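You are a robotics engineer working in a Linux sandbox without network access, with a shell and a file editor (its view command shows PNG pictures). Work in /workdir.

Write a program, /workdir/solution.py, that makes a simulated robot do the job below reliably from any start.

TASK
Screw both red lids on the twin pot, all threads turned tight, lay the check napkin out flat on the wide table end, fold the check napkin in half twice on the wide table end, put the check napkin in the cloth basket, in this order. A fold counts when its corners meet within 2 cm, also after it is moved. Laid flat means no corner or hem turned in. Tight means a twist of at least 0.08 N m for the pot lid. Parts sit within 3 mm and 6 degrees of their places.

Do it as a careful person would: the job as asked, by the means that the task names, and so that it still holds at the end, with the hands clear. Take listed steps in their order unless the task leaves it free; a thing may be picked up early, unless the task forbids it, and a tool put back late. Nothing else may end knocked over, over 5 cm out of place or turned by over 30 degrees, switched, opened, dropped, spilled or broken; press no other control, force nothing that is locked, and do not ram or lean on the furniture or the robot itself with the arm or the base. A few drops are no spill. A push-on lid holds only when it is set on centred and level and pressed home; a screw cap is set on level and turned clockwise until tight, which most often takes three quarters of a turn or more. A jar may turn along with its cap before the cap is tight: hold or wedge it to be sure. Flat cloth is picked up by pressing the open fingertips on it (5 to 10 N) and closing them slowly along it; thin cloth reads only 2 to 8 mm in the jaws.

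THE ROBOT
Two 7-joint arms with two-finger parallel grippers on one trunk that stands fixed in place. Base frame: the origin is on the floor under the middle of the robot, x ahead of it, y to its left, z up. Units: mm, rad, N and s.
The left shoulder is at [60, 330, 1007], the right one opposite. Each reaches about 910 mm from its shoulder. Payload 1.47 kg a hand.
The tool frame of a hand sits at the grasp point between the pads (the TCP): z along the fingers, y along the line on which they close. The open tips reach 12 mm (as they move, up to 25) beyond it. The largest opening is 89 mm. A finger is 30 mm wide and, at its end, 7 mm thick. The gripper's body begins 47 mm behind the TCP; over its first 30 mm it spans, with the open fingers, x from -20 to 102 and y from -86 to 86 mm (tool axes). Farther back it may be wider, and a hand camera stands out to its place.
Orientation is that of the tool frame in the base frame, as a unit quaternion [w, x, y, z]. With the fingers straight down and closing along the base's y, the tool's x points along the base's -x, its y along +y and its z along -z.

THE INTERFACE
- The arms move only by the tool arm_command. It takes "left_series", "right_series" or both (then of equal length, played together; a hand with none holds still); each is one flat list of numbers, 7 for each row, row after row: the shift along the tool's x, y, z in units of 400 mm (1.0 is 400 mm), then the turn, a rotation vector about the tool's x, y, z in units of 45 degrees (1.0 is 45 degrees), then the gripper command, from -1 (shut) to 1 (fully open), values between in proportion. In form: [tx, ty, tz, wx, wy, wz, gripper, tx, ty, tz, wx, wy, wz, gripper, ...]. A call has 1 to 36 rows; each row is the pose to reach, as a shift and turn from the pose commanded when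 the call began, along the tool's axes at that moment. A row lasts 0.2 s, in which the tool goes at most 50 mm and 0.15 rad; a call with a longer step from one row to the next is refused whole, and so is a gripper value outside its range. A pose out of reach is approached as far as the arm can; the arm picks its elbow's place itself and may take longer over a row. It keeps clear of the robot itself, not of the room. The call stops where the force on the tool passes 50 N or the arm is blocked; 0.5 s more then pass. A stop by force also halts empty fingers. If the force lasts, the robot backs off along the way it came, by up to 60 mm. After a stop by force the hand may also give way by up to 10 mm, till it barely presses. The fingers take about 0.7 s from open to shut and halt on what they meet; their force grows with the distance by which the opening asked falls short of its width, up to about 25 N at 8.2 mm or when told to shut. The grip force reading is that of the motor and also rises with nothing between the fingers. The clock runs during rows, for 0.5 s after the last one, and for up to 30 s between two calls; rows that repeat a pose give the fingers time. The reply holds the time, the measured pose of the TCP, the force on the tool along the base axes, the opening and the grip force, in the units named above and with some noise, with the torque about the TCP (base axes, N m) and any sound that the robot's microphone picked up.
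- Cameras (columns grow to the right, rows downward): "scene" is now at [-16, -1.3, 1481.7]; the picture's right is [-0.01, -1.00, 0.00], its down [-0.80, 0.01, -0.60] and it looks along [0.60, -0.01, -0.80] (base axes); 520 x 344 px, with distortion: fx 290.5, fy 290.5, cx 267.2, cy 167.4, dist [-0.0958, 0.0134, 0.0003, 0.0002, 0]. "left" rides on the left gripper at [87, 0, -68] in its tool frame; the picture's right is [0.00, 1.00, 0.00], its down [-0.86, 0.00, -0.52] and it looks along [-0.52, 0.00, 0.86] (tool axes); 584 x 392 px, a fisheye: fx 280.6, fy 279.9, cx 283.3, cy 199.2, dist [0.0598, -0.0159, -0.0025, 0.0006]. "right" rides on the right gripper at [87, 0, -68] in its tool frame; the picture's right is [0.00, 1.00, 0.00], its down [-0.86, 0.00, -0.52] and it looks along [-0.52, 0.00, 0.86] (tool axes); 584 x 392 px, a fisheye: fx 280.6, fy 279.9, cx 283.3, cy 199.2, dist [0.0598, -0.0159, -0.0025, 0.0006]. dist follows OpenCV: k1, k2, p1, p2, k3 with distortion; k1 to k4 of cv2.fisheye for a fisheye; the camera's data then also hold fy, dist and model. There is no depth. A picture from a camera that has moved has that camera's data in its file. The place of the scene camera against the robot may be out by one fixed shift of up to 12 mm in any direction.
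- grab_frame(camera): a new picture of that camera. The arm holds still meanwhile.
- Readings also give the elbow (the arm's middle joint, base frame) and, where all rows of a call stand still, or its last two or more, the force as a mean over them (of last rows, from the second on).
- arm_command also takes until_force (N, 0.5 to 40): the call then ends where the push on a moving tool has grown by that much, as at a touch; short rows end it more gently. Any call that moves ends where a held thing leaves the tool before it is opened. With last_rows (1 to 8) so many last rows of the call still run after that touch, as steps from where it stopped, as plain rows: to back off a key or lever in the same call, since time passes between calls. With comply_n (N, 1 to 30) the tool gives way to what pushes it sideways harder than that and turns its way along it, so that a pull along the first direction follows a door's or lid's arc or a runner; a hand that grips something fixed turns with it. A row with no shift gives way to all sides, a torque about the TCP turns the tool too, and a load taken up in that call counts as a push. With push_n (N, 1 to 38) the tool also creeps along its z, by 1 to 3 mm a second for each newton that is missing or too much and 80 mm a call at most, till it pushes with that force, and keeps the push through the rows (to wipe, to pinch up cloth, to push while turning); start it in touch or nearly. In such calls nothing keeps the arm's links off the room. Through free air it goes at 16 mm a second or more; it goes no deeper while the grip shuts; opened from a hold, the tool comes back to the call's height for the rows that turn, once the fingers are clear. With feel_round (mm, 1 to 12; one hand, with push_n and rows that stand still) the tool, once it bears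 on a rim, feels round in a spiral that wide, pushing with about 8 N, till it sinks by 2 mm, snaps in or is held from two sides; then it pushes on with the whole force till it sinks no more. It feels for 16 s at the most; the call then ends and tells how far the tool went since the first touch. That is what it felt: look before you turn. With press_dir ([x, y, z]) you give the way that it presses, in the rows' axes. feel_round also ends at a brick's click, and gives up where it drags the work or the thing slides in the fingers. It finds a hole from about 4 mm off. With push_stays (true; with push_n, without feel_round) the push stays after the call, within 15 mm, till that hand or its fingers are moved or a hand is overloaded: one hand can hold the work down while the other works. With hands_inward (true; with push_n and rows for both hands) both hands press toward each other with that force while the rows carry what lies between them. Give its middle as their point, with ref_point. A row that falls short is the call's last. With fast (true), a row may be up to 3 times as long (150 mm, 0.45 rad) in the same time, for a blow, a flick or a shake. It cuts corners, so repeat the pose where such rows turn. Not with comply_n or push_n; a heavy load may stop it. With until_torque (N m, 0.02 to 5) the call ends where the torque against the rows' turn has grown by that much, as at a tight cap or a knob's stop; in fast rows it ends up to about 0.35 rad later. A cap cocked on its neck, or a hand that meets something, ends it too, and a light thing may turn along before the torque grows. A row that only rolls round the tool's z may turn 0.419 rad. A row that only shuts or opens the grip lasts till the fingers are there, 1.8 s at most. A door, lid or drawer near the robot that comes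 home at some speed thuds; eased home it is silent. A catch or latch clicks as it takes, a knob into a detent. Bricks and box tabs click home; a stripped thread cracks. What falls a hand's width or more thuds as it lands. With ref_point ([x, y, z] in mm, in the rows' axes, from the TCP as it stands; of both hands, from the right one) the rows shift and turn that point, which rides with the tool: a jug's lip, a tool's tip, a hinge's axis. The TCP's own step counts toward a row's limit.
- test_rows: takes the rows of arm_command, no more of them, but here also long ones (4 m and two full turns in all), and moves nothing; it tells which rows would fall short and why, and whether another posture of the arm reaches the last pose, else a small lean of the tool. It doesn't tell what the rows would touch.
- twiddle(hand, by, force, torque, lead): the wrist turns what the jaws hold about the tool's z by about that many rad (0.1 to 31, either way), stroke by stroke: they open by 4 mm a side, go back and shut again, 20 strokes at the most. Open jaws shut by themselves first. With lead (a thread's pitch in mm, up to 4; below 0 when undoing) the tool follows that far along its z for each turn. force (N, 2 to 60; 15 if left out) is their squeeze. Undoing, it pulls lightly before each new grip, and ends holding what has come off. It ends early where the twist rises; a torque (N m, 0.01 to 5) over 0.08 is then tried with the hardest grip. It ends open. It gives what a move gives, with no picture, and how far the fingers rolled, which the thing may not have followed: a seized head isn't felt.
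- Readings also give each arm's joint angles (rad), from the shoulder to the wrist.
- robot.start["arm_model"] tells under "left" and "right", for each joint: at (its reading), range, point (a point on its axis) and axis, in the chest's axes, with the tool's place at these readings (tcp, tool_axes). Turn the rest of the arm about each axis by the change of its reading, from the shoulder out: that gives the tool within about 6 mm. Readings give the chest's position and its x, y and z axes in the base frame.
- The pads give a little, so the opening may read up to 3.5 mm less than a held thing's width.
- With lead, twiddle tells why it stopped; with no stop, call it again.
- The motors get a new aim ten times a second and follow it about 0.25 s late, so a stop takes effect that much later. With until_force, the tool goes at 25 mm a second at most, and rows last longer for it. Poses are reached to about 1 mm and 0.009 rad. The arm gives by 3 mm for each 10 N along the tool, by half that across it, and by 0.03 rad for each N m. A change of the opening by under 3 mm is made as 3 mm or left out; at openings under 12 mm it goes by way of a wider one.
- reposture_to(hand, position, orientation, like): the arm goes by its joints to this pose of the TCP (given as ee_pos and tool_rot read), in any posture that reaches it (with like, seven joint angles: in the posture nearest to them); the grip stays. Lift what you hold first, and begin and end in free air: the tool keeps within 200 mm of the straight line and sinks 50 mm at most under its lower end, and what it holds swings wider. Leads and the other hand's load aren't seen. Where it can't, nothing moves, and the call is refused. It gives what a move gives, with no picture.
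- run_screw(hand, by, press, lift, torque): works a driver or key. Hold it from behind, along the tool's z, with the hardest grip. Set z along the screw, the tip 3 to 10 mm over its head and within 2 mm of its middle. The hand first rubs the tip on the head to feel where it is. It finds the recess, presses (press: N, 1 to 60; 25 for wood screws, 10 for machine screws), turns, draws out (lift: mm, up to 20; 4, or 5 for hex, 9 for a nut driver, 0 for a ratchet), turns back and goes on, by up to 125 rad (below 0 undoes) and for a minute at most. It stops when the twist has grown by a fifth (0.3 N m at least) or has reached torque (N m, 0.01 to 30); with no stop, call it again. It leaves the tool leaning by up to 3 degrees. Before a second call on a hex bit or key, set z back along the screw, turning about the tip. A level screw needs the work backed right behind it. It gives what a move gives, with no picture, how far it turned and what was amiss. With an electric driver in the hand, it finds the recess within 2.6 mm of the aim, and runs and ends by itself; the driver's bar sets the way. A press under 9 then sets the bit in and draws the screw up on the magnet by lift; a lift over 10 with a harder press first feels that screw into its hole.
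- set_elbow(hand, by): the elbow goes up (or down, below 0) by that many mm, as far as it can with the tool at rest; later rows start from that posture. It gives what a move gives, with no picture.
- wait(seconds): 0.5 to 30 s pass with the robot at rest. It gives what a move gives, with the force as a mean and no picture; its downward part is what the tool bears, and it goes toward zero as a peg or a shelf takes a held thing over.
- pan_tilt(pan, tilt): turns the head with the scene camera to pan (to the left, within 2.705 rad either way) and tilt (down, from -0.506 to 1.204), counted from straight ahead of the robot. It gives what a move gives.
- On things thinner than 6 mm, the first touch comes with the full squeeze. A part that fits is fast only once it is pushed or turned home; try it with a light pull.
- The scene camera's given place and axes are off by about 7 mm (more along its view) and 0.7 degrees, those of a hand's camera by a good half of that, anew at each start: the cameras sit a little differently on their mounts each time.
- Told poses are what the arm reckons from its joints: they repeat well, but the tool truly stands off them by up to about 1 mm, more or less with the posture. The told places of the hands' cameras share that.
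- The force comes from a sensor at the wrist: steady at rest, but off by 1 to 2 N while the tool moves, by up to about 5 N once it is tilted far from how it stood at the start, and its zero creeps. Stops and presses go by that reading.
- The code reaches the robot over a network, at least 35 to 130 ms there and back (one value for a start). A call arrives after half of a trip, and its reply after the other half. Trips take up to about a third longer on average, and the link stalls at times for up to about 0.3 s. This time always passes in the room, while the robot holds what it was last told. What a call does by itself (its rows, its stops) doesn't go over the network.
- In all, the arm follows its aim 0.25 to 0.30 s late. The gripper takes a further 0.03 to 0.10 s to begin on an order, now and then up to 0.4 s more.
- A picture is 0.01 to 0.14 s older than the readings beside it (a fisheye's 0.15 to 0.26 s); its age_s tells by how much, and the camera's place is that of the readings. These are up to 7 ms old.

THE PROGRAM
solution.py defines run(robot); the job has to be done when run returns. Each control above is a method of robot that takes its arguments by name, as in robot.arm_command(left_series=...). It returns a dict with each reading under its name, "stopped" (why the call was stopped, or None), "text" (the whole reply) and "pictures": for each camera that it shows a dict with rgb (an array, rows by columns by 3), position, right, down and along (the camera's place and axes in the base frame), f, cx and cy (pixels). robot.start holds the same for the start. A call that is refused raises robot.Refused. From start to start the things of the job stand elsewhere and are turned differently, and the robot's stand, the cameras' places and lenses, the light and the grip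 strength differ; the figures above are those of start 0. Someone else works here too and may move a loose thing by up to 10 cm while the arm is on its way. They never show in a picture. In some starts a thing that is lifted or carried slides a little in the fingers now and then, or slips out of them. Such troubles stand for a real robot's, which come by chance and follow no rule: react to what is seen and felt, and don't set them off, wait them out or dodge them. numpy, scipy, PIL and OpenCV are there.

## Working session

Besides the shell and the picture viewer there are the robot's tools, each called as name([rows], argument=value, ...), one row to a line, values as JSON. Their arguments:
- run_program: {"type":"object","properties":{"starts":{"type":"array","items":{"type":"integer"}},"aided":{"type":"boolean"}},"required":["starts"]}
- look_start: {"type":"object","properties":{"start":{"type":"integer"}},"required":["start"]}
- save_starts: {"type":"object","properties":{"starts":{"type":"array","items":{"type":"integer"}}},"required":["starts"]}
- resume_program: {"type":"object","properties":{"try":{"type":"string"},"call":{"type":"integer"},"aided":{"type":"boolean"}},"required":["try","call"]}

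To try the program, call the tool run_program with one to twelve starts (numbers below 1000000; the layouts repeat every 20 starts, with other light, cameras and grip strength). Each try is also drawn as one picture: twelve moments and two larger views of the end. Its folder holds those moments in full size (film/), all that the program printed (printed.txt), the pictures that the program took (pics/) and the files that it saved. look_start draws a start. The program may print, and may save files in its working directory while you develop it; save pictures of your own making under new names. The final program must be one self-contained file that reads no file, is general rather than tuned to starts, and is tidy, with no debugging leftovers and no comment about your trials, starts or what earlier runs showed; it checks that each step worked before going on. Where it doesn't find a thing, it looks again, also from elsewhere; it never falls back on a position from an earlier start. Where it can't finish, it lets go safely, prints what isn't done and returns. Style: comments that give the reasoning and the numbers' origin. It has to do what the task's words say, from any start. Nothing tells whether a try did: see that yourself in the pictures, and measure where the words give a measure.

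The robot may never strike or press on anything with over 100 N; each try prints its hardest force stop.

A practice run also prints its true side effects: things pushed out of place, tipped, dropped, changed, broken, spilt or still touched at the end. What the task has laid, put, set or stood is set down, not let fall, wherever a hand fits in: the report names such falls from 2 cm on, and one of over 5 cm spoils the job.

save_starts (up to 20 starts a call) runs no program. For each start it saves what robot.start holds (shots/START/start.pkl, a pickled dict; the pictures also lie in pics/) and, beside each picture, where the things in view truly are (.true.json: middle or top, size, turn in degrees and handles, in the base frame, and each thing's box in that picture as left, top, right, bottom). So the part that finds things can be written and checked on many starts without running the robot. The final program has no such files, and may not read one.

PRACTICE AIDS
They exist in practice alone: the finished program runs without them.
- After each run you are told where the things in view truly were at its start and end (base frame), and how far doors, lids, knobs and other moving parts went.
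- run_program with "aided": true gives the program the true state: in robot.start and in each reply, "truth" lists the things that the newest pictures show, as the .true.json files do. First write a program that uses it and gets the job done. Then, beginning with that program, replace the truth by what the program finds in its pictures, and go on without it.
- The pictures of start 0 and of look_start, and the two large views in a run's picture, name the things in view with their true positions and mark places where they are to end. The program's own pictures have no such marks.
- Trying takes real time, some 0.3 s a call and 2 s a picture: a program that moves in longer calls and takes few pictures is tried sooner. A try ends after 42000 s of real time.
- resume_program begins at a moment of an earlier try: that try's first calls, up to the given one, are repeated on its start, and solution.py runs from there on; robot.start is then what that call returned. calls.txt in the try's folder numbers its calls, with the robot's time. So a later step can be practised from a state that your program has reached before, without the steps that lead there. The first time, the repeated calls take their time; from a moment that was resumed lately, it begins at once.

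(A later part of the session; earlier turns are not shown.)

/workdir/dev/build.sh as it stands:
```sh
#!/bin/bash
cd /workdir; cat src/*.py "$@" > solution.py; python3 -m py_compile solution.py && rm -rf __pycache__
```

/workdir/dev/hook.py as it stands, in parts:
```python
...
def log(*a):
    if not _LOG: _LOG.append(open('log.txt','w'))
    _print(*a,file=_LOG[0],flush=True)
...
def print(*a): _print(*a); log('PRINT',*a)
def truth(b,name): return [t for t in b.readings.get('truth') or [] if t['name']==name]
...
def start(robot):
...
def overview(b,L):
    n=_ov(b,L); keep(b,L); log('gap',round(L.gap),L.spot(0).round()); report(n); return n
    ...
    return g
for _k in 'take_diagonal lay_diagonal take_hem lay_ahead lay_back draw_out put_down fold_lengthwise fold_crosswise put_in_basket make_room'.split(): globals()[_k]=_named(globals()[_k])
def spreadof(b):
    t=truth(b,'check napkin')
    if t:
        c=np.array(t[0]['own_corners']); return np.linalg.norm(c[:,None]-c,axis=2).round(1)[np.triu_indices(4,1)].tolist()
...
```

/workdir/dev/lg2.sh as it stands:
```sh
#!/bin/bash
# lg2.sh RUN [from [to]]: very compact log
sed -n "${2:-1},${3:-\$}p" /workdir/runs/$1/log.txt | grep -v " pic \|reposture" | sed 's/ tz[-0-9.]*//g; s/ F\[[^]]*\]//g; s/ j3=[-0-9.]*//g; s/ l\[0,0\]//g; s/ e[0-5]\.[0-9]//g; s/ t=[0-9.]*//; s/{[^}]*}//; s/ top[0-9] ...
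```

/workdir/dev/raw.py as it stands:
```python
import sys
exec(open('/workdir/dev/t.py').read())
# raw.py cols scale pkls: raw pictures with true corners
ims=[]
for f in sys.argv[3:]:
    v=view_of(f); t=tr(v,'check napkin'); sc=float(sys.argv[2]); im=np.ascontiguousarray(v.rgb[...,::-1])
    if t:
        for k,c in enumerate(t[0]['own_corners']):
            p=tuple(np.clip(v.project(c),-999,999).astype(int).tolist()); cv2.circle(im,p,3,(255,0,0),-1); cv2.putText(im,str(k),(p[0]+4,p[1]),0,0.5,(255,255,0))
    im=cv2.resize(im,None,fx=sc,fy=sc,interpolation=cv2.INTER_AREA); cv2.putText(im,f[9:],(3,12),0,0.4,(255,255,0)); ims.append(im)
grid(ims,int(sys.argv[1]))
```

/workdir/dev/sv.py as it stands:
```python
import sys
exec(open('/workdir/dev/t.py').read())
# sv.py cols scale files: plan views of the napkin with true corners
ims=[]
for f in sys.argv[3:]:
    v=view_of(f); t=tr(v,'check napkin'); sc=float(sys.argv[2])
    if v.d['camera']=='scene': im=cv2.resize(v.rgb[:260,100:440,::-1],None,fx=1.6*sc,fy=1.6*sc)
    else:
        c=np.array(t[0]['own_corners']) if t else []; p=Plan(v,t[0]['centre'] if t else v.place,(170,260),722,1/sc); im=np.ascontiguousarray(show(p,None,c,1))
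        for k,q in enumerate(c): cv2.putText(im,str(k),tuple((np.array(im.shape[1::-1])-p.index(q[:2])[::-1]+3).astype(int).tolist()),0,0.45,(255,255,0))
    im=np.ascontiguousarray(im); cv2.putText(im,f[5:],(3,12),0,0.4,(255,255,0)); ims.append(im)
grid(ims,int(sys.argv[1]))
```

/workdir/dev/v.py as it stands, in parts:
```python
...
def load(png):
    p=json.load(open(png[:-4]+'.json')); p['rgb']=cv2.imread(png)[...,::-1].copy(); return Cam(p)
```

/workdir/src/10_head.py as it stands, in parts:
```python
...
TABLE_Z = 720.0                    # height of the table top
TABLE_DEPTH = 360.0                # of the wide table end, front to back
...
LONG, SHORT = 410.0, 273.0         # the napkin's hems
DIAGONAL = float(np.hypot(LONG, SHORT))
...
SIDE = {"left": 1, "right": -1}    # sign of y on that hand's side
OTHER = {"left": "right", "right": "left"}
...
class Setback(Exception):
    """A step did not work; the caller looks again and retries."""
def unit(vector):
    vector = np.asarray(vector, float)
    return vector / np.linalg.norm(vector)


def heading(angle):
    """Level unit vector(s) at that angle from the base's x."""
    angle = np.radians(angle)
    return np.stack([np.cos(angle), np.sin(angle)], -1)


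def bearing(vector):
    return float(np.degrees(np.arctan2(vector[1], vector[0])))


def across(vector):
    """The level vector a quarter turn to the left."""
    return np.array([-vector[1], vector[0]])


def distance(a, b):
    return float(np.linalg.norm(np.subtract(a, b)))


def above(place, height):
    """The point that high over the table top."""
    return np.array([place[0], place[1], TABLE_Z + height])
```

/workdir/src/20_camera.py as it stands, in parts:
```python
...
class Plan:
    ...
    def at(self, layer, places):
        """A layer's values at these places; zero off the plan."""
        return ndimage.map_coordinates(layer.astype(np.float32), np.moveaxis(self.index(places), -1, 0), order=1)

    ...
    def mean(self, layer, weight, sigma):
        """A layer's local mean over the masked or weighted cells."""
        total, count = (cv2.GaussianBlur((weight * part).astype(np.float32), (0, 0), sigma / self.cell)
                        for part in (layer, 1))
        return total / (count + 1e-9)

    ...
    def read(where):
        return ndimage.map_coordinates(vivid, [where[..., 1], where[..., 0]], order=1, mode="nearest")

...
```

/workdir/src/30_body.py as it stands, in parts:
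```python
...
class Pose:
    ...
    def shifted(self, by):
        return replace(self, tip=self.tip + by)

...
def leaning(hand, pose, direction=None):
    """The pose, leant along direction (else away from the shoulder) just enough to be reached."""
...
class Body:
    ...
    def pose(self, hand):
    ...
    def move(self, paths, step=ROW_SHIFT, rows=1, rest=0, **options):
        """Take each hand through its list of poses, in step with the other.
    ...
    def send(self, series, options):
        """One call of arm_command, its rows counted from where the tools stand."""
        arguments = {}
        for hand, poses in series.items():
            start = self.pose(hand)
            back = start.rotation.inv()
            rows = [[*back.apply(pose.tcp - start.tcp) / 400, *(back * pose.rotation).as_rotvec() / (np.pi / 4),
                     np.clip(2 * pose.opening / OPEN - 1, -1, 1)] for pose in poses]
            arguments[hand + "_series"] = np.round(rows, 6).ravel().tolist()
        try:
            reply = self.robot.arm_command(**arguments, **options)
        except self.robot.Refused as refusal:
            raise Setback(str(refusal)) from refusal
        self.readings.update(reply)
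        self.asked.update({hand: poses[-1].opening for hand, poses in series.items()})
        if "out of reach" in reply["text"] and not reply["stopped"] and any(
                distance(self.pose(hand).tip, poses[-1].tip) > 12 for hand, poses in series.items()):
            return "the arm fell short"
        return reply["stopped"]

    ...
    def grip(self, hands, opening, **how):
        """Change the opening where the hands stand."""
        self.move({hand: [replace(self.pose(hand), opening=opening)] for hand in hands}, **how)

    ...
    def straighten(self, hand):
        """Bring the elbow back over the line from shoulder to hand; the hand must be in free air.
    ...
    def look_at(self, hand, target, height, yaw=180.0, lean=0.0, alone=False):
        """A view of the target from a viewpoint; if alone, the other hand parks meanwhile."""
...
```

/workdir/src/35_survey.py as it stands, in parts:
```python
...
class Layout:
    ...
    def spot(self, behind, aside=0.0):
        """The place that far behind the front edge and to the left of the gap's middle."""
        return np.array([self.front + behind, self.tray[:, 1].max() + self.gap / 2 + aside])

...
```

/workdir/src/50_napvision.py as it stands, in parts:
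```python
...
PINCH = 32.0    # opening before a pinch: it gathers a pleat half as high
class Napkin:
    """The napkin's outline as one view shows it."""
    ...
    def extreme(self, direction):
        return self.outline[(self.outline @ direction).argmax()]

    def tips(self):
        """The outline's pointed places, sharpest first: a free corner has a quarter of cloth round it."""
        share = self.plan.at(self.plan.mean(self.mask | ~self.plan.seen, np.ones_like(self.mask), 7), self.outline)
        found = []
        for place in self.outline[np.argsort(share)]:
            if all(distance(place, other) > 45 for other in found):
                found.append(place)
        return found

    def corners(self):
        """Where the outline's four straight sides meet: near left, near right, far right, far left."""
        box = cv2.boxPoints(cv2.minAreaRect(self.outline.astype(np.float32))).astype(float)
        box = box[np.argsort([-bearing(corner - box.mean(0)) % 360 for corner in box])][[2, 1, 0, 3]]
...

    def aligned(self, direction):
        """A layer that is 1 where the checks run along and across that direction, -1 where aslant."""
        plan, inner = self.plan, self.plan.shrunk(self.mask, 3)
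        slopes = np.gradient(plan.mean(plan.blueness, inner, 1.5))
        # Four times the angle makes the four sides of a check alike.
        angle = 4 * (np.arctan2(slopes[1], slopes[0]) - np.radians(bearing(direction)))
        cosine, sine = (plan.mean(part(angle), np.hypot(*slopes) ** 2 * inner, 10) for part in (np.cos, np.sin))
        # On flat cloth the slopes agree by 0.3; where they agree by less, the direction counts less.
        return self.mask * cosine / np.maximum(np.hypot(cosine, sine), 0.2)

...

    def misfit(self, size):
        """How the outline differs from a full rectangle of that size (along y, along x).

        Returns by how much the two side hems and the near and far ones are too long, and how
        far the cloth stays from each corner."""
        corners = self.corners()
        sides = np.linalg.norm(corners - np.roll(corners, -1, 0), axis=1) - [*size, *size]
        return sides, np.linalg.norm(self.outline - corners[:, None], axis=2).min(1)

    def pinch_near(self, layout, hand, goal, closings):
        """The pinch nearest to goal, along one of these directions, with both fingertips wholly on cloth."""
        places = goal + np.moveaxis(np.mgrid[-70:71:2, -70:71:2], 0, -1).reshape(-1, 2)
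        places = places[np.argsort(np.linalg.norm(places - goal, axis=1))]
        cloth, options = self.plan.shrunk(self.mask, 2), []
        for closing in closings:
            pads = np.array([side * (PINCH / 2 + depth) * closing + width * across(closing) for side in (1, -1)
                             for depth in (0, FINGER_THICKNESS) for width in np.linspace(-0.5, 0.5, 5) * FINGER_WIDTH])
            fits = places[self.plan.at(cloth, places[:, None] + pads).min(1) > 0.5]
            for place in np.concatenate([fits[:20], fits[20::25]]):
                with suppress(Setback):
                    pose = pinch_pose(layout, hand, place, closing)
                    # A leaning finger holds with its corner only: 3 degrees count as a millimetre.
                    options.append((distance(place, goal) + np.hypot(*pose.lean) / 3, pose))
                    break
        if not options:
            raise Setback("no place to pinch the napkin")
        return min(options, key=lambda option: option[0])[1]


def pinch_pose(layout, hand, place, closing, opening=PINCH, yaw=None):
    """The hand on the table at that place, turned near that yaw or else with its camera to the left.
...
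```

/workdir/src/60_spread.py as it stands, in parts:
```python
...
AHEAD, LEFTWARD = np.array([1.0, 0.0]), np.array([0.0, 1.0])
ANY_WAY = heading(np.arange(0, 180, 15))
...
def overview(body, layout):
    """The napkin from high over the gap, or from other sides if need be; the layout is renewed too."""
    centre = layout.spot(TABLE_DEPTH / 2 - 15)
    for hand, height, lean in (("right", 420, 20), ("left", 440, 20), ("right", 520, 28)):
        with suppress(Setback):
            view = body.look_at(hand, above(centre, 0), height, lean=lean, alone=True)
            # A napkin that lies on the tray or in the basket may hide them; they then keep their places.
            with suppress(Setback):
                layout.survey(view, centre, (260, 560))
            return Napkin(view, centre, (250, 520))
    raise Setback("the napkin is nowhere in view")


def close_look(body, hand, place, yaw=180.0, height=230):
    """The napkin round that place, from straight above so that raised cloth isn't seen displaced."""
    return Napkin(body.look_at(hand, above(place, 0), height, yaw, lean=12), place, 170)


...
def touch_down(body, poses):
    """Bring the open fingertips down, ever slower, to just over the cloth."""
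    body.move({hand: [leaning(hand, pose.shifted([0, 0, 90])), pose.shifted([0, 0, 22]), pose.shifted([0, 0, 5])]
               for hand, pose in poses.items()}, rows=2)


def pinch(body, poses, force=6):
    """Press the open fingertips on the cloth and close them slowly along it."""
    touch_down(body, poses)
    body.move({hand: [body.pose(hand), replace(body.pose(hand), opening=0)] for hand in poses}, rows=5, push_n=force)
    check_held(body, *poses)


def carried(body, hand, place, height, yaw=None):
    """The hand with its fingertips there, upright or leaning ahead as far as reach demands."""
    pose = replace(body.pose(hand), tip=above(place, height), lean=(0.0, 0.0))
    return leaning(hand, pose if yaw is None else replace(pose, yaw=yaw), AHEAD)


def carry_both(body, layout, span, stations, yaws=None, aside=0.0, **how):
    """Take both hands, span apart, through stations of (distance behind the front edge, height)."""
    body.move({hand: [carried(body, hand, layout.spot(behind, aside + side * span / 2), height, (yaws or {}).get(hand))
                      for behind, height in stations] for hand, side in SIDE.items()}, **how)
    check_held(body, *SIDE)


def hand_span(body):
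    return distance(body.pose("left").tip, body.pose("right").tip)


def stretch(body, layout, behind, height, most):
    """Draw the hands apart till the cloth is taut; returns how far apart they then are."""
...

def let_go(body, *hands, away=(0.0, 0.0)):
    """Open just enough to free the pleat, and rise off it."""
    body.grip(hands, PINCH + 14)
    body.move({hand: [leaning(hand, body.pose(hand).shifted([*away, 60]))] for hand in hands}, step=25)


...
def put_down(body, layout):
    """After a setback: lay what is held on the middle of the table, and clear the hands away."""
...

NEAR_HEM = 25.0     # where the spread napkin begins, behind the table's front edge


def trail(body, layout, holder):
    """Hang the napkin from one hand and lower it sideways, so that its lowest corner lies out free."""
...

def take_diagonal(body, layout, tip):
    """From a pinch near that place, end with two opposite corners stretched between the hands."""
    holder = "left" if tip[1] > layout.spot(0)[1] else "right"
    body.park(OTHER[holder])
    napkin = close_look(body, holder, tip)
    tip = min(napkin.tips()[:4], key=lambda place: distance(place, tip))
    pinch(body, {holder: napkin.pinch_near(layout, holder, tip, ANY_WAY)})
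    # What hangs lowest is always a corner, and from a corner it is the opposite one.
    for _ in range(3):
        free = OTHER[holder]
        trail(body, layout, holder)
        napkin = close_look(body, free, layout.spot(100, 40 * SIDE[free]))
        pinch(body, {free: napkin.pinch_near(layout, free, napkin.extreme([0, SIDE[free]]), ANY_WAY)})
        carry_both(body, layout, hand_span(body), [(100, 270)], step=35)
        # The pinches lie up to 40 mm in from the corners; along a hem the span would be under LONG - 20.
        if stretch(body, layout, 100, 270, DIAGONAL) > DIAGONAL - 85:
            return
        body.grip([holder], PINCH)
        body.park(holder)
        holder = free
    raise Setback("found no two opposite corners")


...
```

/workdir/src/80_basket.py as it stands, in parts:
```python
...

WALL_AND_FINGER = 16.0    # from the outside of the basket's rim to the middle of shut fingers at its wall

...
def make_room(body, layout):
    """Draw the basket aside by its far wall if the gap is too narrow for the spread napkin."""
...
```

View /workdir/start0/pics/000_scene.png

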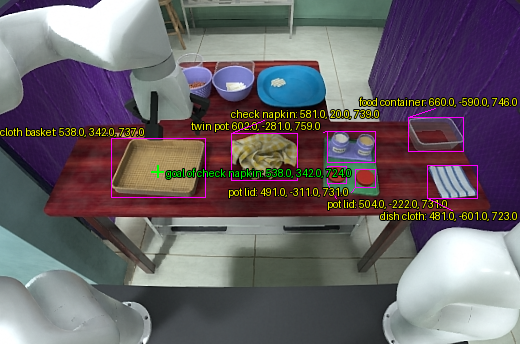

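```bash
cd /workdir; for s in 41 42 45; do echo == $s; dev/lg2.sh 034_start$s | grep -v "^gap" | sed -n 1,26p | cut -c1-170; done; ls runs/034_start4[12]/*.pkl | xargs -n1 basename | tr '\n' ' '
```

```text
== 41
#1 L[350,440,240] y180 op88.8 R[350,-440,240] y180 op88.8 | [[668,-26,724],[710,-160,731],[683,-190,738],[775,-6,721]] o0.3
#4 R[642,-116,302] y180 l[20,0] op88.8 L[350,440,240] y180 op88.8 
SEEN [[639, -47], [709, -200], [853, -153], [800, 64]] sides [168, 152, 224, 195] gaps [8, 1, 18, 40] area 0.313
>> make_room
#6 R[638,-111,303] y180 l[20,0] op88.8 L[350,440,240] y180 op88.8 
SEEN [[638, -47], [709, -200], [853, -153], [800, 64]] sides [168, 151, 222, 196] gaps [9, 1, 18, 40] area 0.313
>> take_diagonal
#8 R[649,-191,120] y180 l[12,0] op88.8 
#10 R[717,-178,6] y255 op32.0 | [[668,-26,724],[711,-158,725],[686,-192,721],[775,-6,721]] o0.29
#11 R[719,-178,2] y255 op7.6 | [[668,-26,724],[714,-153,722],[701,-197,720],[775,-6,721]] o0.29
#12 R[631,39,487] y255 l[25,16] op2.0 | [[641,28,776],[583,74,1006],[623,26,1191],[622,34,859]] o0.1
#13 R[629,-341,270] y255 op2.0 | [[651,-96,723],[572,-285,786],[616,-358,982],[625,-227,721]] o0.2
#14 L[593,-72,122] y180 l[12,0] op88.8 | [[651,-96,723],[573,-311,783],[616,-358,982],[625,-229,721]] o0.22
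#16 L[632,-125,8] y120 l[4,-7] op31.6 | [[672,-99,722],[573,-313,782],[616,-358,982],[625,-229,721]] o0.22
#17 L[634,-127,3] y120 l[4,-7] e6.0 op2.0 | [[659,-102,723],[568,-302,785],[616,-358,982],[625,-229,721]] o0.22
#18 L[630,60,265] y120 op2.0 R[631,-282,270] y255 op2.0 | [[638,82,951],[563,-107,886],[618,-299,982],[626,8,802]] o0.28
#19 L[630,102,268] y120 e33.1 op2.0 R[630,-326,269] y255 e31.7 op2.0 ASKED | [[640,125,955],[599,-145,872],[616,-342,983],[605,-9,841]] o0.24
>> lay_diagonal
#20 L[730,122,80] y120 l[2,0] op2.0 R[728,-293,80] y255 op2.0 | [[740,143,766],[642,-118,727],[714,-309,793],[615,19,734]] o0.36
#21 L[757,82,17] y120 l[10,0] op2.0 R[755,-304,15] y255 op2.0 | [[778,110,721],[633,-128,728],[742,-321,727],[621,15,734]] o0.44
#22 L[755,82,16] y120 l[10,0] op46.0 R[755,-304,15] y255 op45.6 | [[788,116,721],[633,-129,728],[738,-322,726],[621,15,734]] o0.45
#23 L[755,82,75] y120 l[10,0] op46.0 R[755,-305,76] y255 op45.6 
#24 R[639,-111,304] y180 l[20,0] op88.8 L[351,440,239] y180 op88.4 
SEEN [[636, 11], [664, -178], [786, -350], [804, 165]] sides [191, 211, 516, 229] gaps [16, 0, 32, 52] area 0.464
>> take_hem
#26 L[643,9,5] y121 op32.4 R[760,-284,6] y210 op31.6 | [[788,116,721],[633,-129,728],[744,-328,738],[616,15,729]] o0.46
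== 42
#1 L[350,440,240] y180 op88.8 R[350,-440,240] y180 op88.8 | [[468,124,724],[510,-10,731],[483,-41,738],[575,144,721]] o0.3
#4 R[426,61,303] y180 l[20,0] op88.8 L[350,440,240] y180 op88.8 
SEEN [[438, 100], [508, -53], [653, -8], [600, 210]] sides [168, 152, 224, 196] gaps [8, 1, 21, 40] area 0.313
>> make_room
#7 L[445,396,253] y180 l[15,0] op88.8 
#9 L[499,491,18] y169 op0.0 
#10 L[502,545,18] y170 op0.0 
#11 L[502,535,88] y169 op0.0 
#12 R[438,57,303] y180 l[20,0] op88.8 L[350,440,239] y180 op88.8 
SEEN [[438, 101], [507, -53], [652, -5], [600, 211]] sides [169, 153, 222, 196] gaps [7, 1, 18, 41] area 0.315
>> take_diagonal
#15 R[449,-48,121] y180 l[12,0] op88.8 
#17 R[516,-29,5] y255 op31.8 | [[468,124,724],[511,-7,725],[485,-42,721],[575,144,721]] o0.29
#18 R[517,-28,2] y255 op6.3 | [[468,123,724],[513,-1,721],[499,-44,720],[575,144,721]] o0.28
#19 R[429,227,489] y255 l[16,25] op1.9 | [[383,264,787],[391,288,1008],[423,217,1192],[426,262,863]] o0.08
#20 R[431,-152,269] y255 op1.9 | [[440,62,722],[388,-84,780],[421,-168,980],[378,28,731]] o0.17
#21 L[391,117,122] y180 l[12,0] op88.8 | [[440,62,722],[388,-83,780],[421,-168,980],[378,28,731]] o0.17
#23 L[425,51,5] y239 op32.6 | [[433,87,721],[385,-82,780],[421,-168,980],[375,25,732]] o0.17
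#24 L[427,50,1] y240 op1.5 | [[435,85,721],[385,-79,782],[421,-168,980],[381,33,731]] o0.16
#25 L[430,245,268] y240 l[-1,0] op1.5 R[430,-89,270] y255 op1.9 | [[408,282,937],[377,99,954],[420,-105,981],[393,229,978]] o0.23
#26 L[431,269,268] y240 l[-1,0] e55.5 op1.5 R[430,-113,271] y255 e55.3 op1.9 ASKED | [[412,305,935],[479,-12,791],[417,-128,983],[396,234,979]] o0.19
#27 R[430,-113,271] y255 op31.8 | [[415,302,936],[478,244,721],[490,94,721],[397,249,974]] o0.18
#28 R[349,-440,241] y180 op88.8 | [[414,302,935],[478,244,721],[490,94,721],[397,249,974]] o0.18
#29 L[428,-72,494] y240 l[8,-9] op1.5 | [[416,-42,1158],[385,-80,841],[432,-164,836],[395,-92,1199]] o0.06
#30 L[431,307,269] y240 op1.5 | [[414,342,937],[392,144,721],[395,85,721],[398,285,975]] o0.2
#31 R[394,37,120] y180 l[12,0] op88.8 | [[412,343,938],[393,140,721],[388,87,721],[398,285,974]] o0.19
== 45
#1 L[350,440,240] y180 op88.8 R[349,-440,240] y180 op88.8 | [[518,124,724],[560,-10,731],[533,-41,738],[625,144,721]] o0.3
#4 R[472,61,299] y180 l[20,0] op88.8 L[350,439,240] y180 op88.8 
SEEN [[489, 100], [557, -52], [705, -7], [650, 211]] sides [167, 154, 225, 195] gaps [7, 1, 22, 39] area 0.313
>> make_room
#7 R[489,74,303] y180 l[20,0] op88.8 L[350,440,240] y180 op88.8 
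SEEN [[489, 101], [557, -52], [703, -7], [651, 210]] sides [167, 153, 224, 196] gaps [7, 1, 20, 40] area 0.313
>> take_diagonal
#9 R[497,-42,121] y180 l[12,0] op88.8 
#11 R[566,-30,5] y255 op32.0 | [[518,124,724],[560,-7,725],[535,-43,721],[625,144,721]] o0.3
#12 R[567,-28,2] y255 l[1,0] op7.2 | [[518,124,724],[564,-1,721],[550,-45,720],[625,144,721]] o0.29
#13 R[481,223,487] y255 l[20,26] e6.4 op1.9 | [[518,201,781],[443,263,1014],[472,213,1190],[488,202,863]] o0.08
#14 R[481,-158,269] y255 op1.9 | [[515,61,721],[457,-53,792],[469,-174,981],[429,23,721]] o0.17
#15 L[441,111,119] y180 l[12,0] op88.8 | [[515,61,721],[457,-54,792],[469,-174,981],[429,23,721]] o0.17
#17 L[487,45,5] y270 op32.0 | [[515,61,721],[459,-49,795],[469,-174,981],[427,19,727]] o0.17
#18 L[489,43,2] y270 op1.9 | [[512,61,720],[462,-44,798],[469,-174,981],[438,26,730]] o0.16
#19 L[479,238,267] y270 op1.9 R[480,-96,270] y255 op1.9 | [[520,286,823],[504,113,889],[468,-111,983],[466,247,924]] o0.18
#20 L[480,253,268] y270 e64.3 op1.9 R[481,-111,271] y255 e63.9 op1.9 ASKED | [[493,289,813],[559,-44,792],[467,-127,987],[467,241,931]] o0.14
#21 R[481,-111,271] y255 op32.0 | [[501,274,811],[562,134,721],[378,111,726],[459,264,929]] o0.21
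#22 R[350,-440,241] y180 op88.8 | [[499,282,813],[562,134,721],[378,111,726],[455,268,932]] o0.21
#23 L[479,-78,494] y270 l[13,-13] op1.9 | [[499,-67,1040],[507,-83,818],[442,-86,853],[470,-60,1160]] o0.1
#24 L[481,301,270] y270 op1.9 | [[512,323,815],[498,111,727],[464,130,729],[468,319,931]] o0.2
#25 R[443,30,121] y180 l[12,0] op88.8 | [[508,325,815],[498,111,727],[464,130,729],[465,315,930]] o0.19
#27 R[511,132,6] y240 op31.7 | [[510,325,816],[499,109,721],[464,127,727],[467,316,930]] o0.19
#28 R[513,133,2] y240 op1.9 | [[511,325,816],[497,111,721],[477,121,725],[467,316,930]] o0.18
#29 L[480,231,270] y270 op1.9 R[480,-88,267] y240 op1.9 | [[513,264,818],[459,-106,768],[453,-105,965],[475,245,928]] o0.2
#30 L[480,258,270] y270 e59.4 op1.9 R[480,-116,268] y240 e59.7 op1.9 ASKED | [[494,292,815],[465,-105,771],[452,-132,967],[469,256,929]] o0.12
state.pkl v003_scene.pkl v005_right.pkl v007_right.pkl v009_right.pkl v015_left.pkl v025_right.pkl v034_right.pkl v043_right.pkl v052_right.pkl v061_right.pkl v070_right.pkl v075_right.pkl v077_right.pkl v083_left.pkl state.pkl v003_scene.pkl v005_right.pkl v008_left.pkl v013_right.pkl v016_right.pkl v022_left.pkl v032_right.pkl v043_left.pkl v053_right.pkl v056_right.pkl v062_left.pkl v072_right.pkl v083_left.pkl v097_right.pkl v101_left.pkl v107_right.pkl v118_right.pkl v122_left.pkl v132_right.pkl v134_right.pkl v140_left.pkl v150_right.pkl v152_right.pkl v161_right.pkl v165_left.pkl v172_right.pkl v182_left.pkl v192_right.pkl v203_right.pkl 
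```

```bash
cd /workdir && sed -n '/>> lay_back/,$p' runs/034_start45/log.txt | sed 's/ F\[[^]]*\]//g; s/ tz[-0-9.]*//g; s/|.*//' | cut -c1-220 | tail -32; python3 - <<'E'
import pickle
d=pickle.load(open('/workdir/shots/0/start.pkl','rb'))
for h in ('left','right'):
    m=d['arm_model'][h]
    print(h,[ (j['range']) for j in m['joints']] if 'joints' in m else m)
E
```

```text
#100 t=275.8 R[509,75,304] y180 l[20,0] e1.8 op88.3 j3=0.1 L[350,439,241] y180 l[0,0] e1.2 op88.8 j3=-0.4     
#101 pic right
gap 468 [380.  76.]
SEEN [[405, 286], [402, -130], [676, -130], [677, 280]] sides [416, 273, 410, 272] gaps [10, 13, 3, 9] area 1.005
>> take_diagonal
#102 t=280.0 R[350,-440,241] y180 l[0,0] e1.1 op88.3 j3=-0.5     
#103 t=282.8 L[632,275,121] y180 l[12,0] e0.6 op88.8 j3=-0.2     
#104 pic left
#105 t=286.5 L[648,257,5] y240 l[0,0] e1.1 op32.0 j3=-0.3     
#106 t=294.2 L[650,257,1] y240 l[0,0] e4.4 op0.0 j3=-0.3  {'push_n': 6}   
PRINT spreading: the napkin is not in the fingers
>> put_down
#107 t=295.8 L[650,257,1] y240 l[0,0] e0.3 op45.6 j3=-0.3 R[350,-440,240] y180 l[0,0] e0.1 op46.7 j3=-0.5     
#108 t=297.0 L[648,257,56] y240 l[0,0] e6.1 op45.6 j3=-0.3 R[350,-439,301] y180 l[0,0] e1.2 op46.4 j3=-0.5     
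#109 t=300.6 L[351,440,241] y180 l[0,0] e1.6 op88.8 j3=-0.5 R[350,-441,240] y180 l[0,0] e1.4 op88.8 j3=-0.5     
#110 t=305.0 R[490,76,301] y180 l[20,-1] e2.4 op88.8 j3=0.2 L[349,441,241] y180 l[0,0] e1.5 op88.8 j3=-0.5     
#111 pic right
gap 466 [381.  75.]
SEEN [[417, 296], [404, -121], [681, -125], [679, 286]] sides [417, 276, 411, 261] gaps [5, 4, 5, 9] area 0.997
PRINT flat 305.0 0.97
>> fold_lengthwise
#112 t=309.8 L[548,269,4] y269 l[0,0] e1.2 op31.7 j3=-0.2 R[543,-99,4] y269 l[0,0] e1.9 op32.0 j3=0.2     
#113 t=322.6 L[550,269,1] y269 l[0,0] e3.3 op1.9 j3=-0.2 R[544,-98,1] y269 l[0,0] e3.5 op1.9 j3=0.2  {'push_n': 6}   
#114 t=325.3 L[614,269,140] y270 l[0,0] e4.5 op1.9 j3=-0.2 R[610,-101,140] y269 l[0,0] e4.2 op1.9 j3=0.2     
#115 t=329.4 L[424,272,13] y269 l[30,0] e1.4 op1.9 j3=-1.2 R[419,-98,12] y269 l[30,-1] e0.5 op1.9 j3=-0.3     
#116 t=330.4 L[423,273,13] y269 l[30,0] e1.0 op16.0 j3=-1.2 R[419,-99,12] y269 l[30,-1] e0.4 op16.0 j3=-0.3     
#117 t=332.6 L[398,272,93] y269 l[30,0] e0.9 op16.0 j3=-3.0 R[394,-99,92] y269 l[30,-1] e0.8 op16.0 j3=-0.2     
#118 t=333.6 R[393,-99,111] y269 l[30,-1] e276.8 op16.0 j3=-0.3 L[398,273,102] y269 l[30,0] e222.2 op16.0 j3=-3.0   the arm fell short ['left hand out of reach, approached as far as the arm can: row 1 (row 1: joint 1 at 
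#119 t=334.9 L[399,273,103] y269 l[30,0] e309.2 op88.8 j3=-3.0 R[394,-99,110] y269 l[30,-1] e367.4 op88.8 j3=-0.3   the arm fell short ['left hand out of reach, approached as far as the arm can: row 1 (row 1: joint 1 at 
#120 t=335.7 R[393,-99,110] y269 l[30,-1] e337.6 op88.8 j3=-0.3 L[399,273,104] y269 l[30,0] e220.9 op88.8 j3=-3.0   the arm fell short ['left hand out of reach, approached as far as the arm can: row 1 (row 1: joint 1 at 
PRINT SETBACK the napkin is nowhere in view
PRINT 335.7 1802
left {'at': [0.67509, -0.32882, -0.26965, 2.16875, -0.08971, 1.29102, -2.69758], 'range': [[-3.05433, 3.05433], [-2.02458, 2.05949], [-3.05433, 3.05433], [-0.05236, 3.15905], [-3.05433, 3.05433], [-1.65806, 3.10669], [-3.05433, 3.05433]], 'point': [[60.0, 330.0, 0.0], [60.0, 330.0, 0.0], [-13.9, 389.1, 277.3], [32.3, 370.1, 293.6], [351.8, 225.8, 273.5], [351.8, 225.8, 273.5], [420.5, 193.2, 176.5]], 'axis': [[0.0, 0.0, -1.0], [0.625, 0.7807, 0.0], [0.2521, -0.2018, -0.9464], [0.4055, 0.91, -0.086], [-0.8681, 0.4129, 0.2755], [0.4295, 0.903, 0.0001], [-0.0007, 0.0002, 1.0]], 'slides': [False, False, False, False, False, False, False], 'tcp': [420.6, 193.2, 26.7], 'tool_axes': [[-1.0, 0.0, -0.0007], [0.0, 1.0, -0.0002], [0.0007, -0.0002, -1.0]]}
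right {'at': [-0.19967, 0.14504, -0.53529, 1.65248, 0.07575, 1.36485, 2.39634], 'range': [[-3.05433, 3.05433], [-2.02458, 2.05949], [-3.05433, 3.05433], [-0.05236, 3.15905], [-3.05433, 3.05433], [-1.65806, 3.10669], [-3.05433, 3.05433]], 'point': [[60.0, -330.0, 0.0], [60.0, -330.0, 0.0], [101.5, -338.4, 289.9], [140.0, -373.5, 283.4], [401.8, -607.5, 288.9], [401.8, -607.5, 288.9], [457.6, -659.0, 191.9]], 'axis': [[0.0, 0.0, 1.0], [0.1984, 0.9801, 0.0], [0.1417, -0.0287, 0.9895], [0.6654, 0.7429, -0.0738], [0.7189, -0.6643, -0.2047], [0.6787, 0.7344, 0.0003], [0.0, 0.0004, -1.0]], 'slides': [False, False, False, False, False, False, False], 'tcp': [457.6, -659.0, 42.1], 'tool_axes': [[-1.0, 0.0007, 0.0], [0.0007, 1.0, 0.0004], [0.0, 0.0004, -1.0]]}
```

```bash
cd /workdir && python3 dev/raw.py 2 1.0 runs/034_start45/v101_right.pkl runs/034_start45/v111_right.pkl && cp /tmp/m.png /tmp/m1.png && python3 dev/sv.py 2 1.1 runs/034_start45/v101_right.pkl runs/034_start45/v111_right.pkl && python3 -c "
import cv2,numpy as np
a=cv2.imread('/tmp/m1.png');b=cv2.imread('/tmp/m.png');W=max(a.shape[1],b.shape[1])
cv2.imwrite('/tmp/m.png',np.vstack([np.pad(i,((0,0),(0,W-i.shape[1]),(0,0))) for i in (a,b)]))"
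```

```text
(no output)
```

View /tmp/m.png

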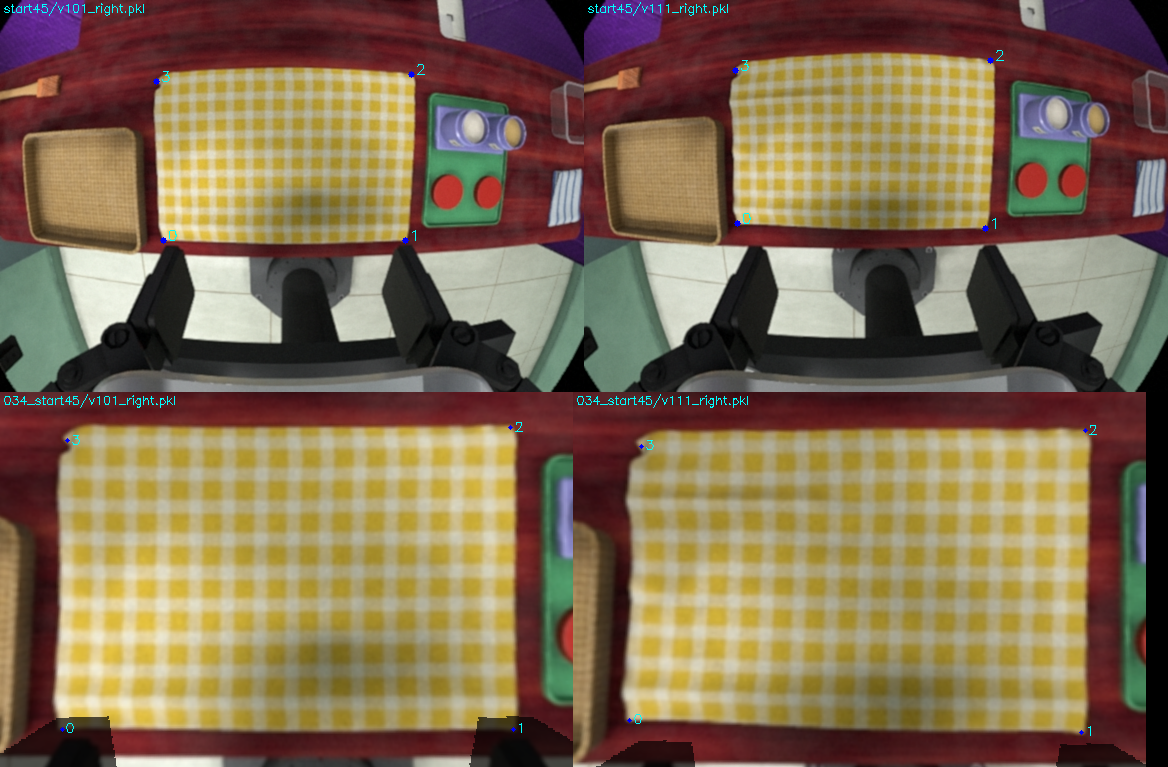

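```bash
cd /workdir && cp -r src /tmp/src_034 && python3 - <<'E'
import re
p='/workdir/src/60_spread.py'; s=open(p).read()
s=s.replace("centre = layout.spot(TABLE_DEPTH / 2 - 15)\n","centre = layout.spot(TABLE_DEPTH / 2)\n")
s=s.replace("view = body.look_at(hand, above(centre, 0), height, lean=lean, alone=True)","view = body.look_at(hand, above(layout.spot(120), 0), height, lean=lean, alone=True)")
i=s.index("def hand_span"); j=s.index("def let_go")
s=s[:i]+'''def hand_span(body):
    return distance(body.pose("left").tip, body.pose("right").tip)


'''+s[j:]
i=s.index("def take_diagonal")
s=s[:i]+'''def hang(body, layout, behind=-35, height=LONG):
    """Hang the napkin taut between the hands, by default in front of the table; returns their span."""
    poses = {hand: body.pose(hand) for hand in SIDE}
    # The hands turn as the line between them does, so that the cloth isn't twisted, but never so
    # far that their cameras face each other.
    turn = 90 - bearing(poses["left"].tip - poses["right"].tip)
    yaws = {hand: 180 + side * np.clip(side * (poses[hand].yaw + turn - 180), -45, 110) for hand, side in SIDE.items()}
    carry_both(body, layout, hand_span(body) - 10, [(130, 220), (behind, height)], yaws, step=35)
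    carry_both(body, layout, DIAGONAL, [(behind, height)], step=5, until_force=1.5)
    return hand_span(body)


def take_both_ends(body, layout, tip):
    """Pinch near that place, and then what hangs lowest from it; returns the hand that took the first."""
    holder = "left" if tip[1] > layout.spot(0)[1] else "right"
    free = OTHER[holder]
    napkin = close_look(body, holder, tip, alone=True)
    tip = min(napkin.tips()[:4], key=lambda place: distance(place, tip))
    pinch(body, {holder: napkin.pinch_near(layout, holder, tip, ANY_WAY)})
    trail(body, layout, holder)
    napkin = close_look(body, free, layout.spot(100, 40 * SIDE[free]))
    pinch(body, {free: napkin.pinch_near(layout, free, napkin.extreme([0, SIDE[free]]), ANY_WAY)})
    return holder


def take_next_corner(body, layout, keeper):
    """Draw the hanging napkin onto the table, and move the other hand to the keeper's neighbour corner.

    Over the front edge the low corners come last and so lie out flat, never tucked under."""
    free, side, span = OTHER[keeper], SIDE[keeper], hand_span(body) - 10
    depth = LONG - 25 if span < SHORT else SHORT - 35
    carry_both(body, layout, span, [(-35, depth - 90), (215, depth - 90), (235, max(depth - 170, 110))],
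               aside=-50 * side, step=25)
    body.grip([free], PINCH + 14)
    height = body.pose(keeper).tip[2] - TABLE_Z
    body.move({keeper: [carried(body, keeper, layout.spot(235, 190 * side), height)],
               free: [leaning(free, body.pose(free).shifted([0, -40 * side, 70]))]}, step=30)
    napkin = close_look(body, free, layout.spot(75, 70 * side))
    corner = napkin.corner_toward(heading(180 - 30 * side))
    hem = unit(SIDE[free] * (corner - body.pose(keeper).tip[:2]))
    pinch(body, {free: napkin.pinch_near(layout, free, corner, ANY_WAY, bearing(hem) + 90 + 45 * SIDE[free])})


def take_long_hem(body, layout, tip):
    """From any heap, end with the two corners of a long hem in the hands.

    The hands go round the napkin from corner to corner, so short and long hems come by turns."""
    keeper = take_both_ends(body, layout, tip)
    hang(body, layout)
    for corners in range(1, 6):
        take_next_corner(body, layout, keeper)
        keeper = OTHER[keeper]
        # Each pinch lies 15 to 45 mm in from its corner.
        if LONG - 90 < hang(body, layout) < LONG - 15 and corners > 1:
            return
    raise Setback("found no long hem")


def take_near_hem(body, layout, napkin):
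    """Pinch the two near corners of a napkin that is spread already."""
    ends = dict(zip(("left", "right"), napkin.corners()))
    along = unit(ends["left"] - ends["right"])
    square = heading(bearing(across(along)) + np.array([0, -10, 10]))
    pinch(body, {hand: napkin.pinch_near(layout, hand, end, square, 180 + 90 * SIDE[hand]) for hand, end in ends.items()})


def lay_ahead(body, layout):
    """Draw the hanging napkin over the table's front edge, which smooths it, and set its hem down."""
    far = NEAR_HEM + SHORT - 15
    carry_both(body, layout, hand_span(body) - 8, [(-25, 225), (far - 35, 40), (far, 8)], step=22)
    let_go(body, *SIDE, away=(15, 0))


def lay_back(body, layout):
    """Draw the hanging napkin toward the robot, till the pinched hem can hang over the front edge."""
    span = hand_span(body) - 6
    carry_both(body, layout, span, [(245, SHORT + 20)], step=35, rest=2)
    carry_both(body, layout, span, [(225, 225), (60, 70), (-OVERHANG, 20)], step=22)
    let_go(body, *SIDE, away=(-10, 0))


def draw_out(body, layout, napkin):
    """Press near the far corners and slide them to their places; the near hem trails over the edge."""
    far = dict(zip(("right", "left"), napkin.corners()[2:]))
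    along, half = unit(far["left"] - far["right"]), distance(*far.values()) / 2
    ends = {hand: pinch_pose(layout, hand, layout.spot(NEAR_HEM + SHORT - 24, side * (half - 57)), LEFTWARD, yaw=180)
            for hand, side in SIDE.items()}
    starts = {hand: replace(end, tip=np.array([*far[hand] - 60 * SIDE[hand] * along + 24 * across(along), end.tip[2]]))
              for hand, end in ends.items()}
    touch_down(body, starts)
    body.move({hand: [body.pose(hand), body.pose(hand).shifted(ends[hand].tip - starts[hand].tip)] for hand in SIDE},
              rows=4, step=8, push_n=4)
    body.move({hand: [leaning(hand, body.pose(hand).shifted([0, 0, 50]))] for hand in SIDE}, step=25)


def is_flat(napkin):
    """A hem turned in is a strip of 20 mm or more, and a corner turned in leaves a gap of 15."""
    sides, gaps = napkin.misfit((LONG, SHORT))
    return napkin.area > 0.97 * LONG * SHORT and np.abs(sides).max() < 12 and gaps.max() < 11


def spread(body, layout):
    """Work from any heap to a flat napkin, and return its view."""
    for attempt in range(6):
        try:
            napkin = overview(body, layout)
            if is_flat(napkin):
                return napkin
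            if attempt % 2 and napkin.area > 0.85 * LONG * SHORT:
                take_near_hem(body, layout, napkin)
                hang(body, layout, -25, SHORT + 15)
                lay_ahead(body, layout)
                take_near_hem(body, layout, overview(body, layout))
                hang(body, layout, 245, SHORT + 20)
            else:
                take_long_hem(body, layout, napkin.tips()[0])
            lay_back(body, layout)
            draw_out(body, layout, overview(body, layout))
        except Setback as setback:
            print("spreading:", setback)
            put_down(body, layout)
    raise Setback("the napkin doesn't come to lie flat")
'''
s=s.replace("NEAR_HEM = 25.0     # where the spread napkin begins, behind the table's front edge\n","NEAR_HEM = 25.0     # where the spread napkin begins, behind the table's front edge\nOVERHANG = 30.0\n")
s=s.replace('''def close_look(body, hand, place, yaw=180.0, height=230):
    """The napkin round that place, from straight above so that raised cloth isn't seen displaced."""
    return Napkin(body.look_at(hand, above(place, 0), height, yaw, lean=12), place, 170)''','''def close_look(body, hand, place, alone=False):
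    """The napkin round that place, from straight above so that raised cloth isn't seen displaced."""
    return Napkin(body.look_at(hand, above(place, 0), 260, lean=12, alone=alone), place, 170)''')
open(p,'w').write(s)

p='/workdir/src/50_napvision.py'; s=open(p).read()
i=s.index("    def aligned"); j=s.index("    def misfit")
s=s[:i]+s[j:]
s=s.replace('''    def tips(self):
        """The outline's pointed places, sharpest first: a free corner has a quarter of cloth round it."""
        share = self.plan.at(self.plan.mean(self.mask | ~self.plan.seen, np.ones_like(self.mask), 7), self.outline)
        found = []
        for place in self.outline[np.argsort(share)]:
            if all(distance(place, other) > 45 for other in found):
                found.append(place)
        return found
''','''    def tips(self):
        """The outline's pointed places, sharpest first: a free corner has a quarter of cloth round it."""
        share = self.plan.at(self.plan.mean(self.mask | ~self.plan.seen, np.ones_like(self.mask), 7), self.outline)
        found = []
        for index in np.argsort(share):
            if (not found or share[index] < 0.42) and all(distance(self.outline[index], other) > 45 for other in found):
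                found.append(self.outline[index])
        return found

    def corner_toward(self, direction):
        return max(self.tips(), key=lambda place: place @ direction)
''')
s=s.replace("def pinch_near(self, layout, hand, goal, closings):","def pinch_near(self, layout, hand, goal, closings, yaw=None):")
s=s.replace("pose = pinch_pose(layout, hand, place, closing)\n","pose = pinch_pose(layout, hand, place, closing, yaw=yaw)\n")
open(p,'w').write(s)

p='/workdir/src/30_body.py'; s=open(p).read()
s=s.replace('''            return "the arm fell short"
''','''            for hand in series:
                self.straighten(hand)
            return "the arm fell short"
''')
open(p,'w').write(s)
p='/workdir/src/80_basket.py'; s=open(p).read()
s=s.replace("WALL_AND_FINGER = 16.0","WALL_AND_FINGER = 27.0")
open(p,'w').write(s)
p='/workdir/dev/hook.py'; s=open(p).read()
s=s.replace("'take_diagonal lay_diagonal take_hem lay_ahead","'take_both_ends take_next_corner take_near_hem lay_ahead")
s+='''_hang=hang
def hang(b,*a):
    r=_hang(b,*a); t=truth(b,'check napkin'); s=''
    if t:
        c=np.array(t[0]['own_corners'])
        for h in SIDE:
            d=np.linalg.norm(c-b.pose(h).tip,axis=1); s+=f' {h[0]}:c{d.argmin()}@{d.min():.0f}'
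    log('HANG',round(r),s); return r
_pn=Napkin.pinch_near
def _pn2(n,L,hand,goal,*a):
    r=_pn(n,L,hand,goal,*a); log('GOAL',hand,np.round(goal).astype(int).tolist(),'->',np.round(r.tip[:2]).astype(int).tolist(),round(r.yaw)); return r
Napkin.pinch_near=_pn2
'''
open(p,'w').write(s)
E
cat > dev/c2.py <<'E'
def run(robot):
    global OVERHANG
    b,L=start(robot)
    OVERHANG=[15,30,45][int(abs(robot.start['left_ee_pos'][0])*10)%3]; print('overhang',OVERHANG)
    try:
        n=overview(b,L); make_room(b,L)
        take_long_hem(b,L,n.tips()[0]); lay_back(b,L); draw_out(b,L,overview(b,L))
        n=overview(b,L); print('flat?',is_flat(n),b.readings['clock'],truth(b,'check napkin')[0]['lies_open'],spreadof(b))
    except Setback as e: print('SETBACK',e)
    print(b.readings['clock'],round(_time.time()-_T0))
E
dev/build.sh dev/hook.py dev/c2.py
```

```text
(no output)
```

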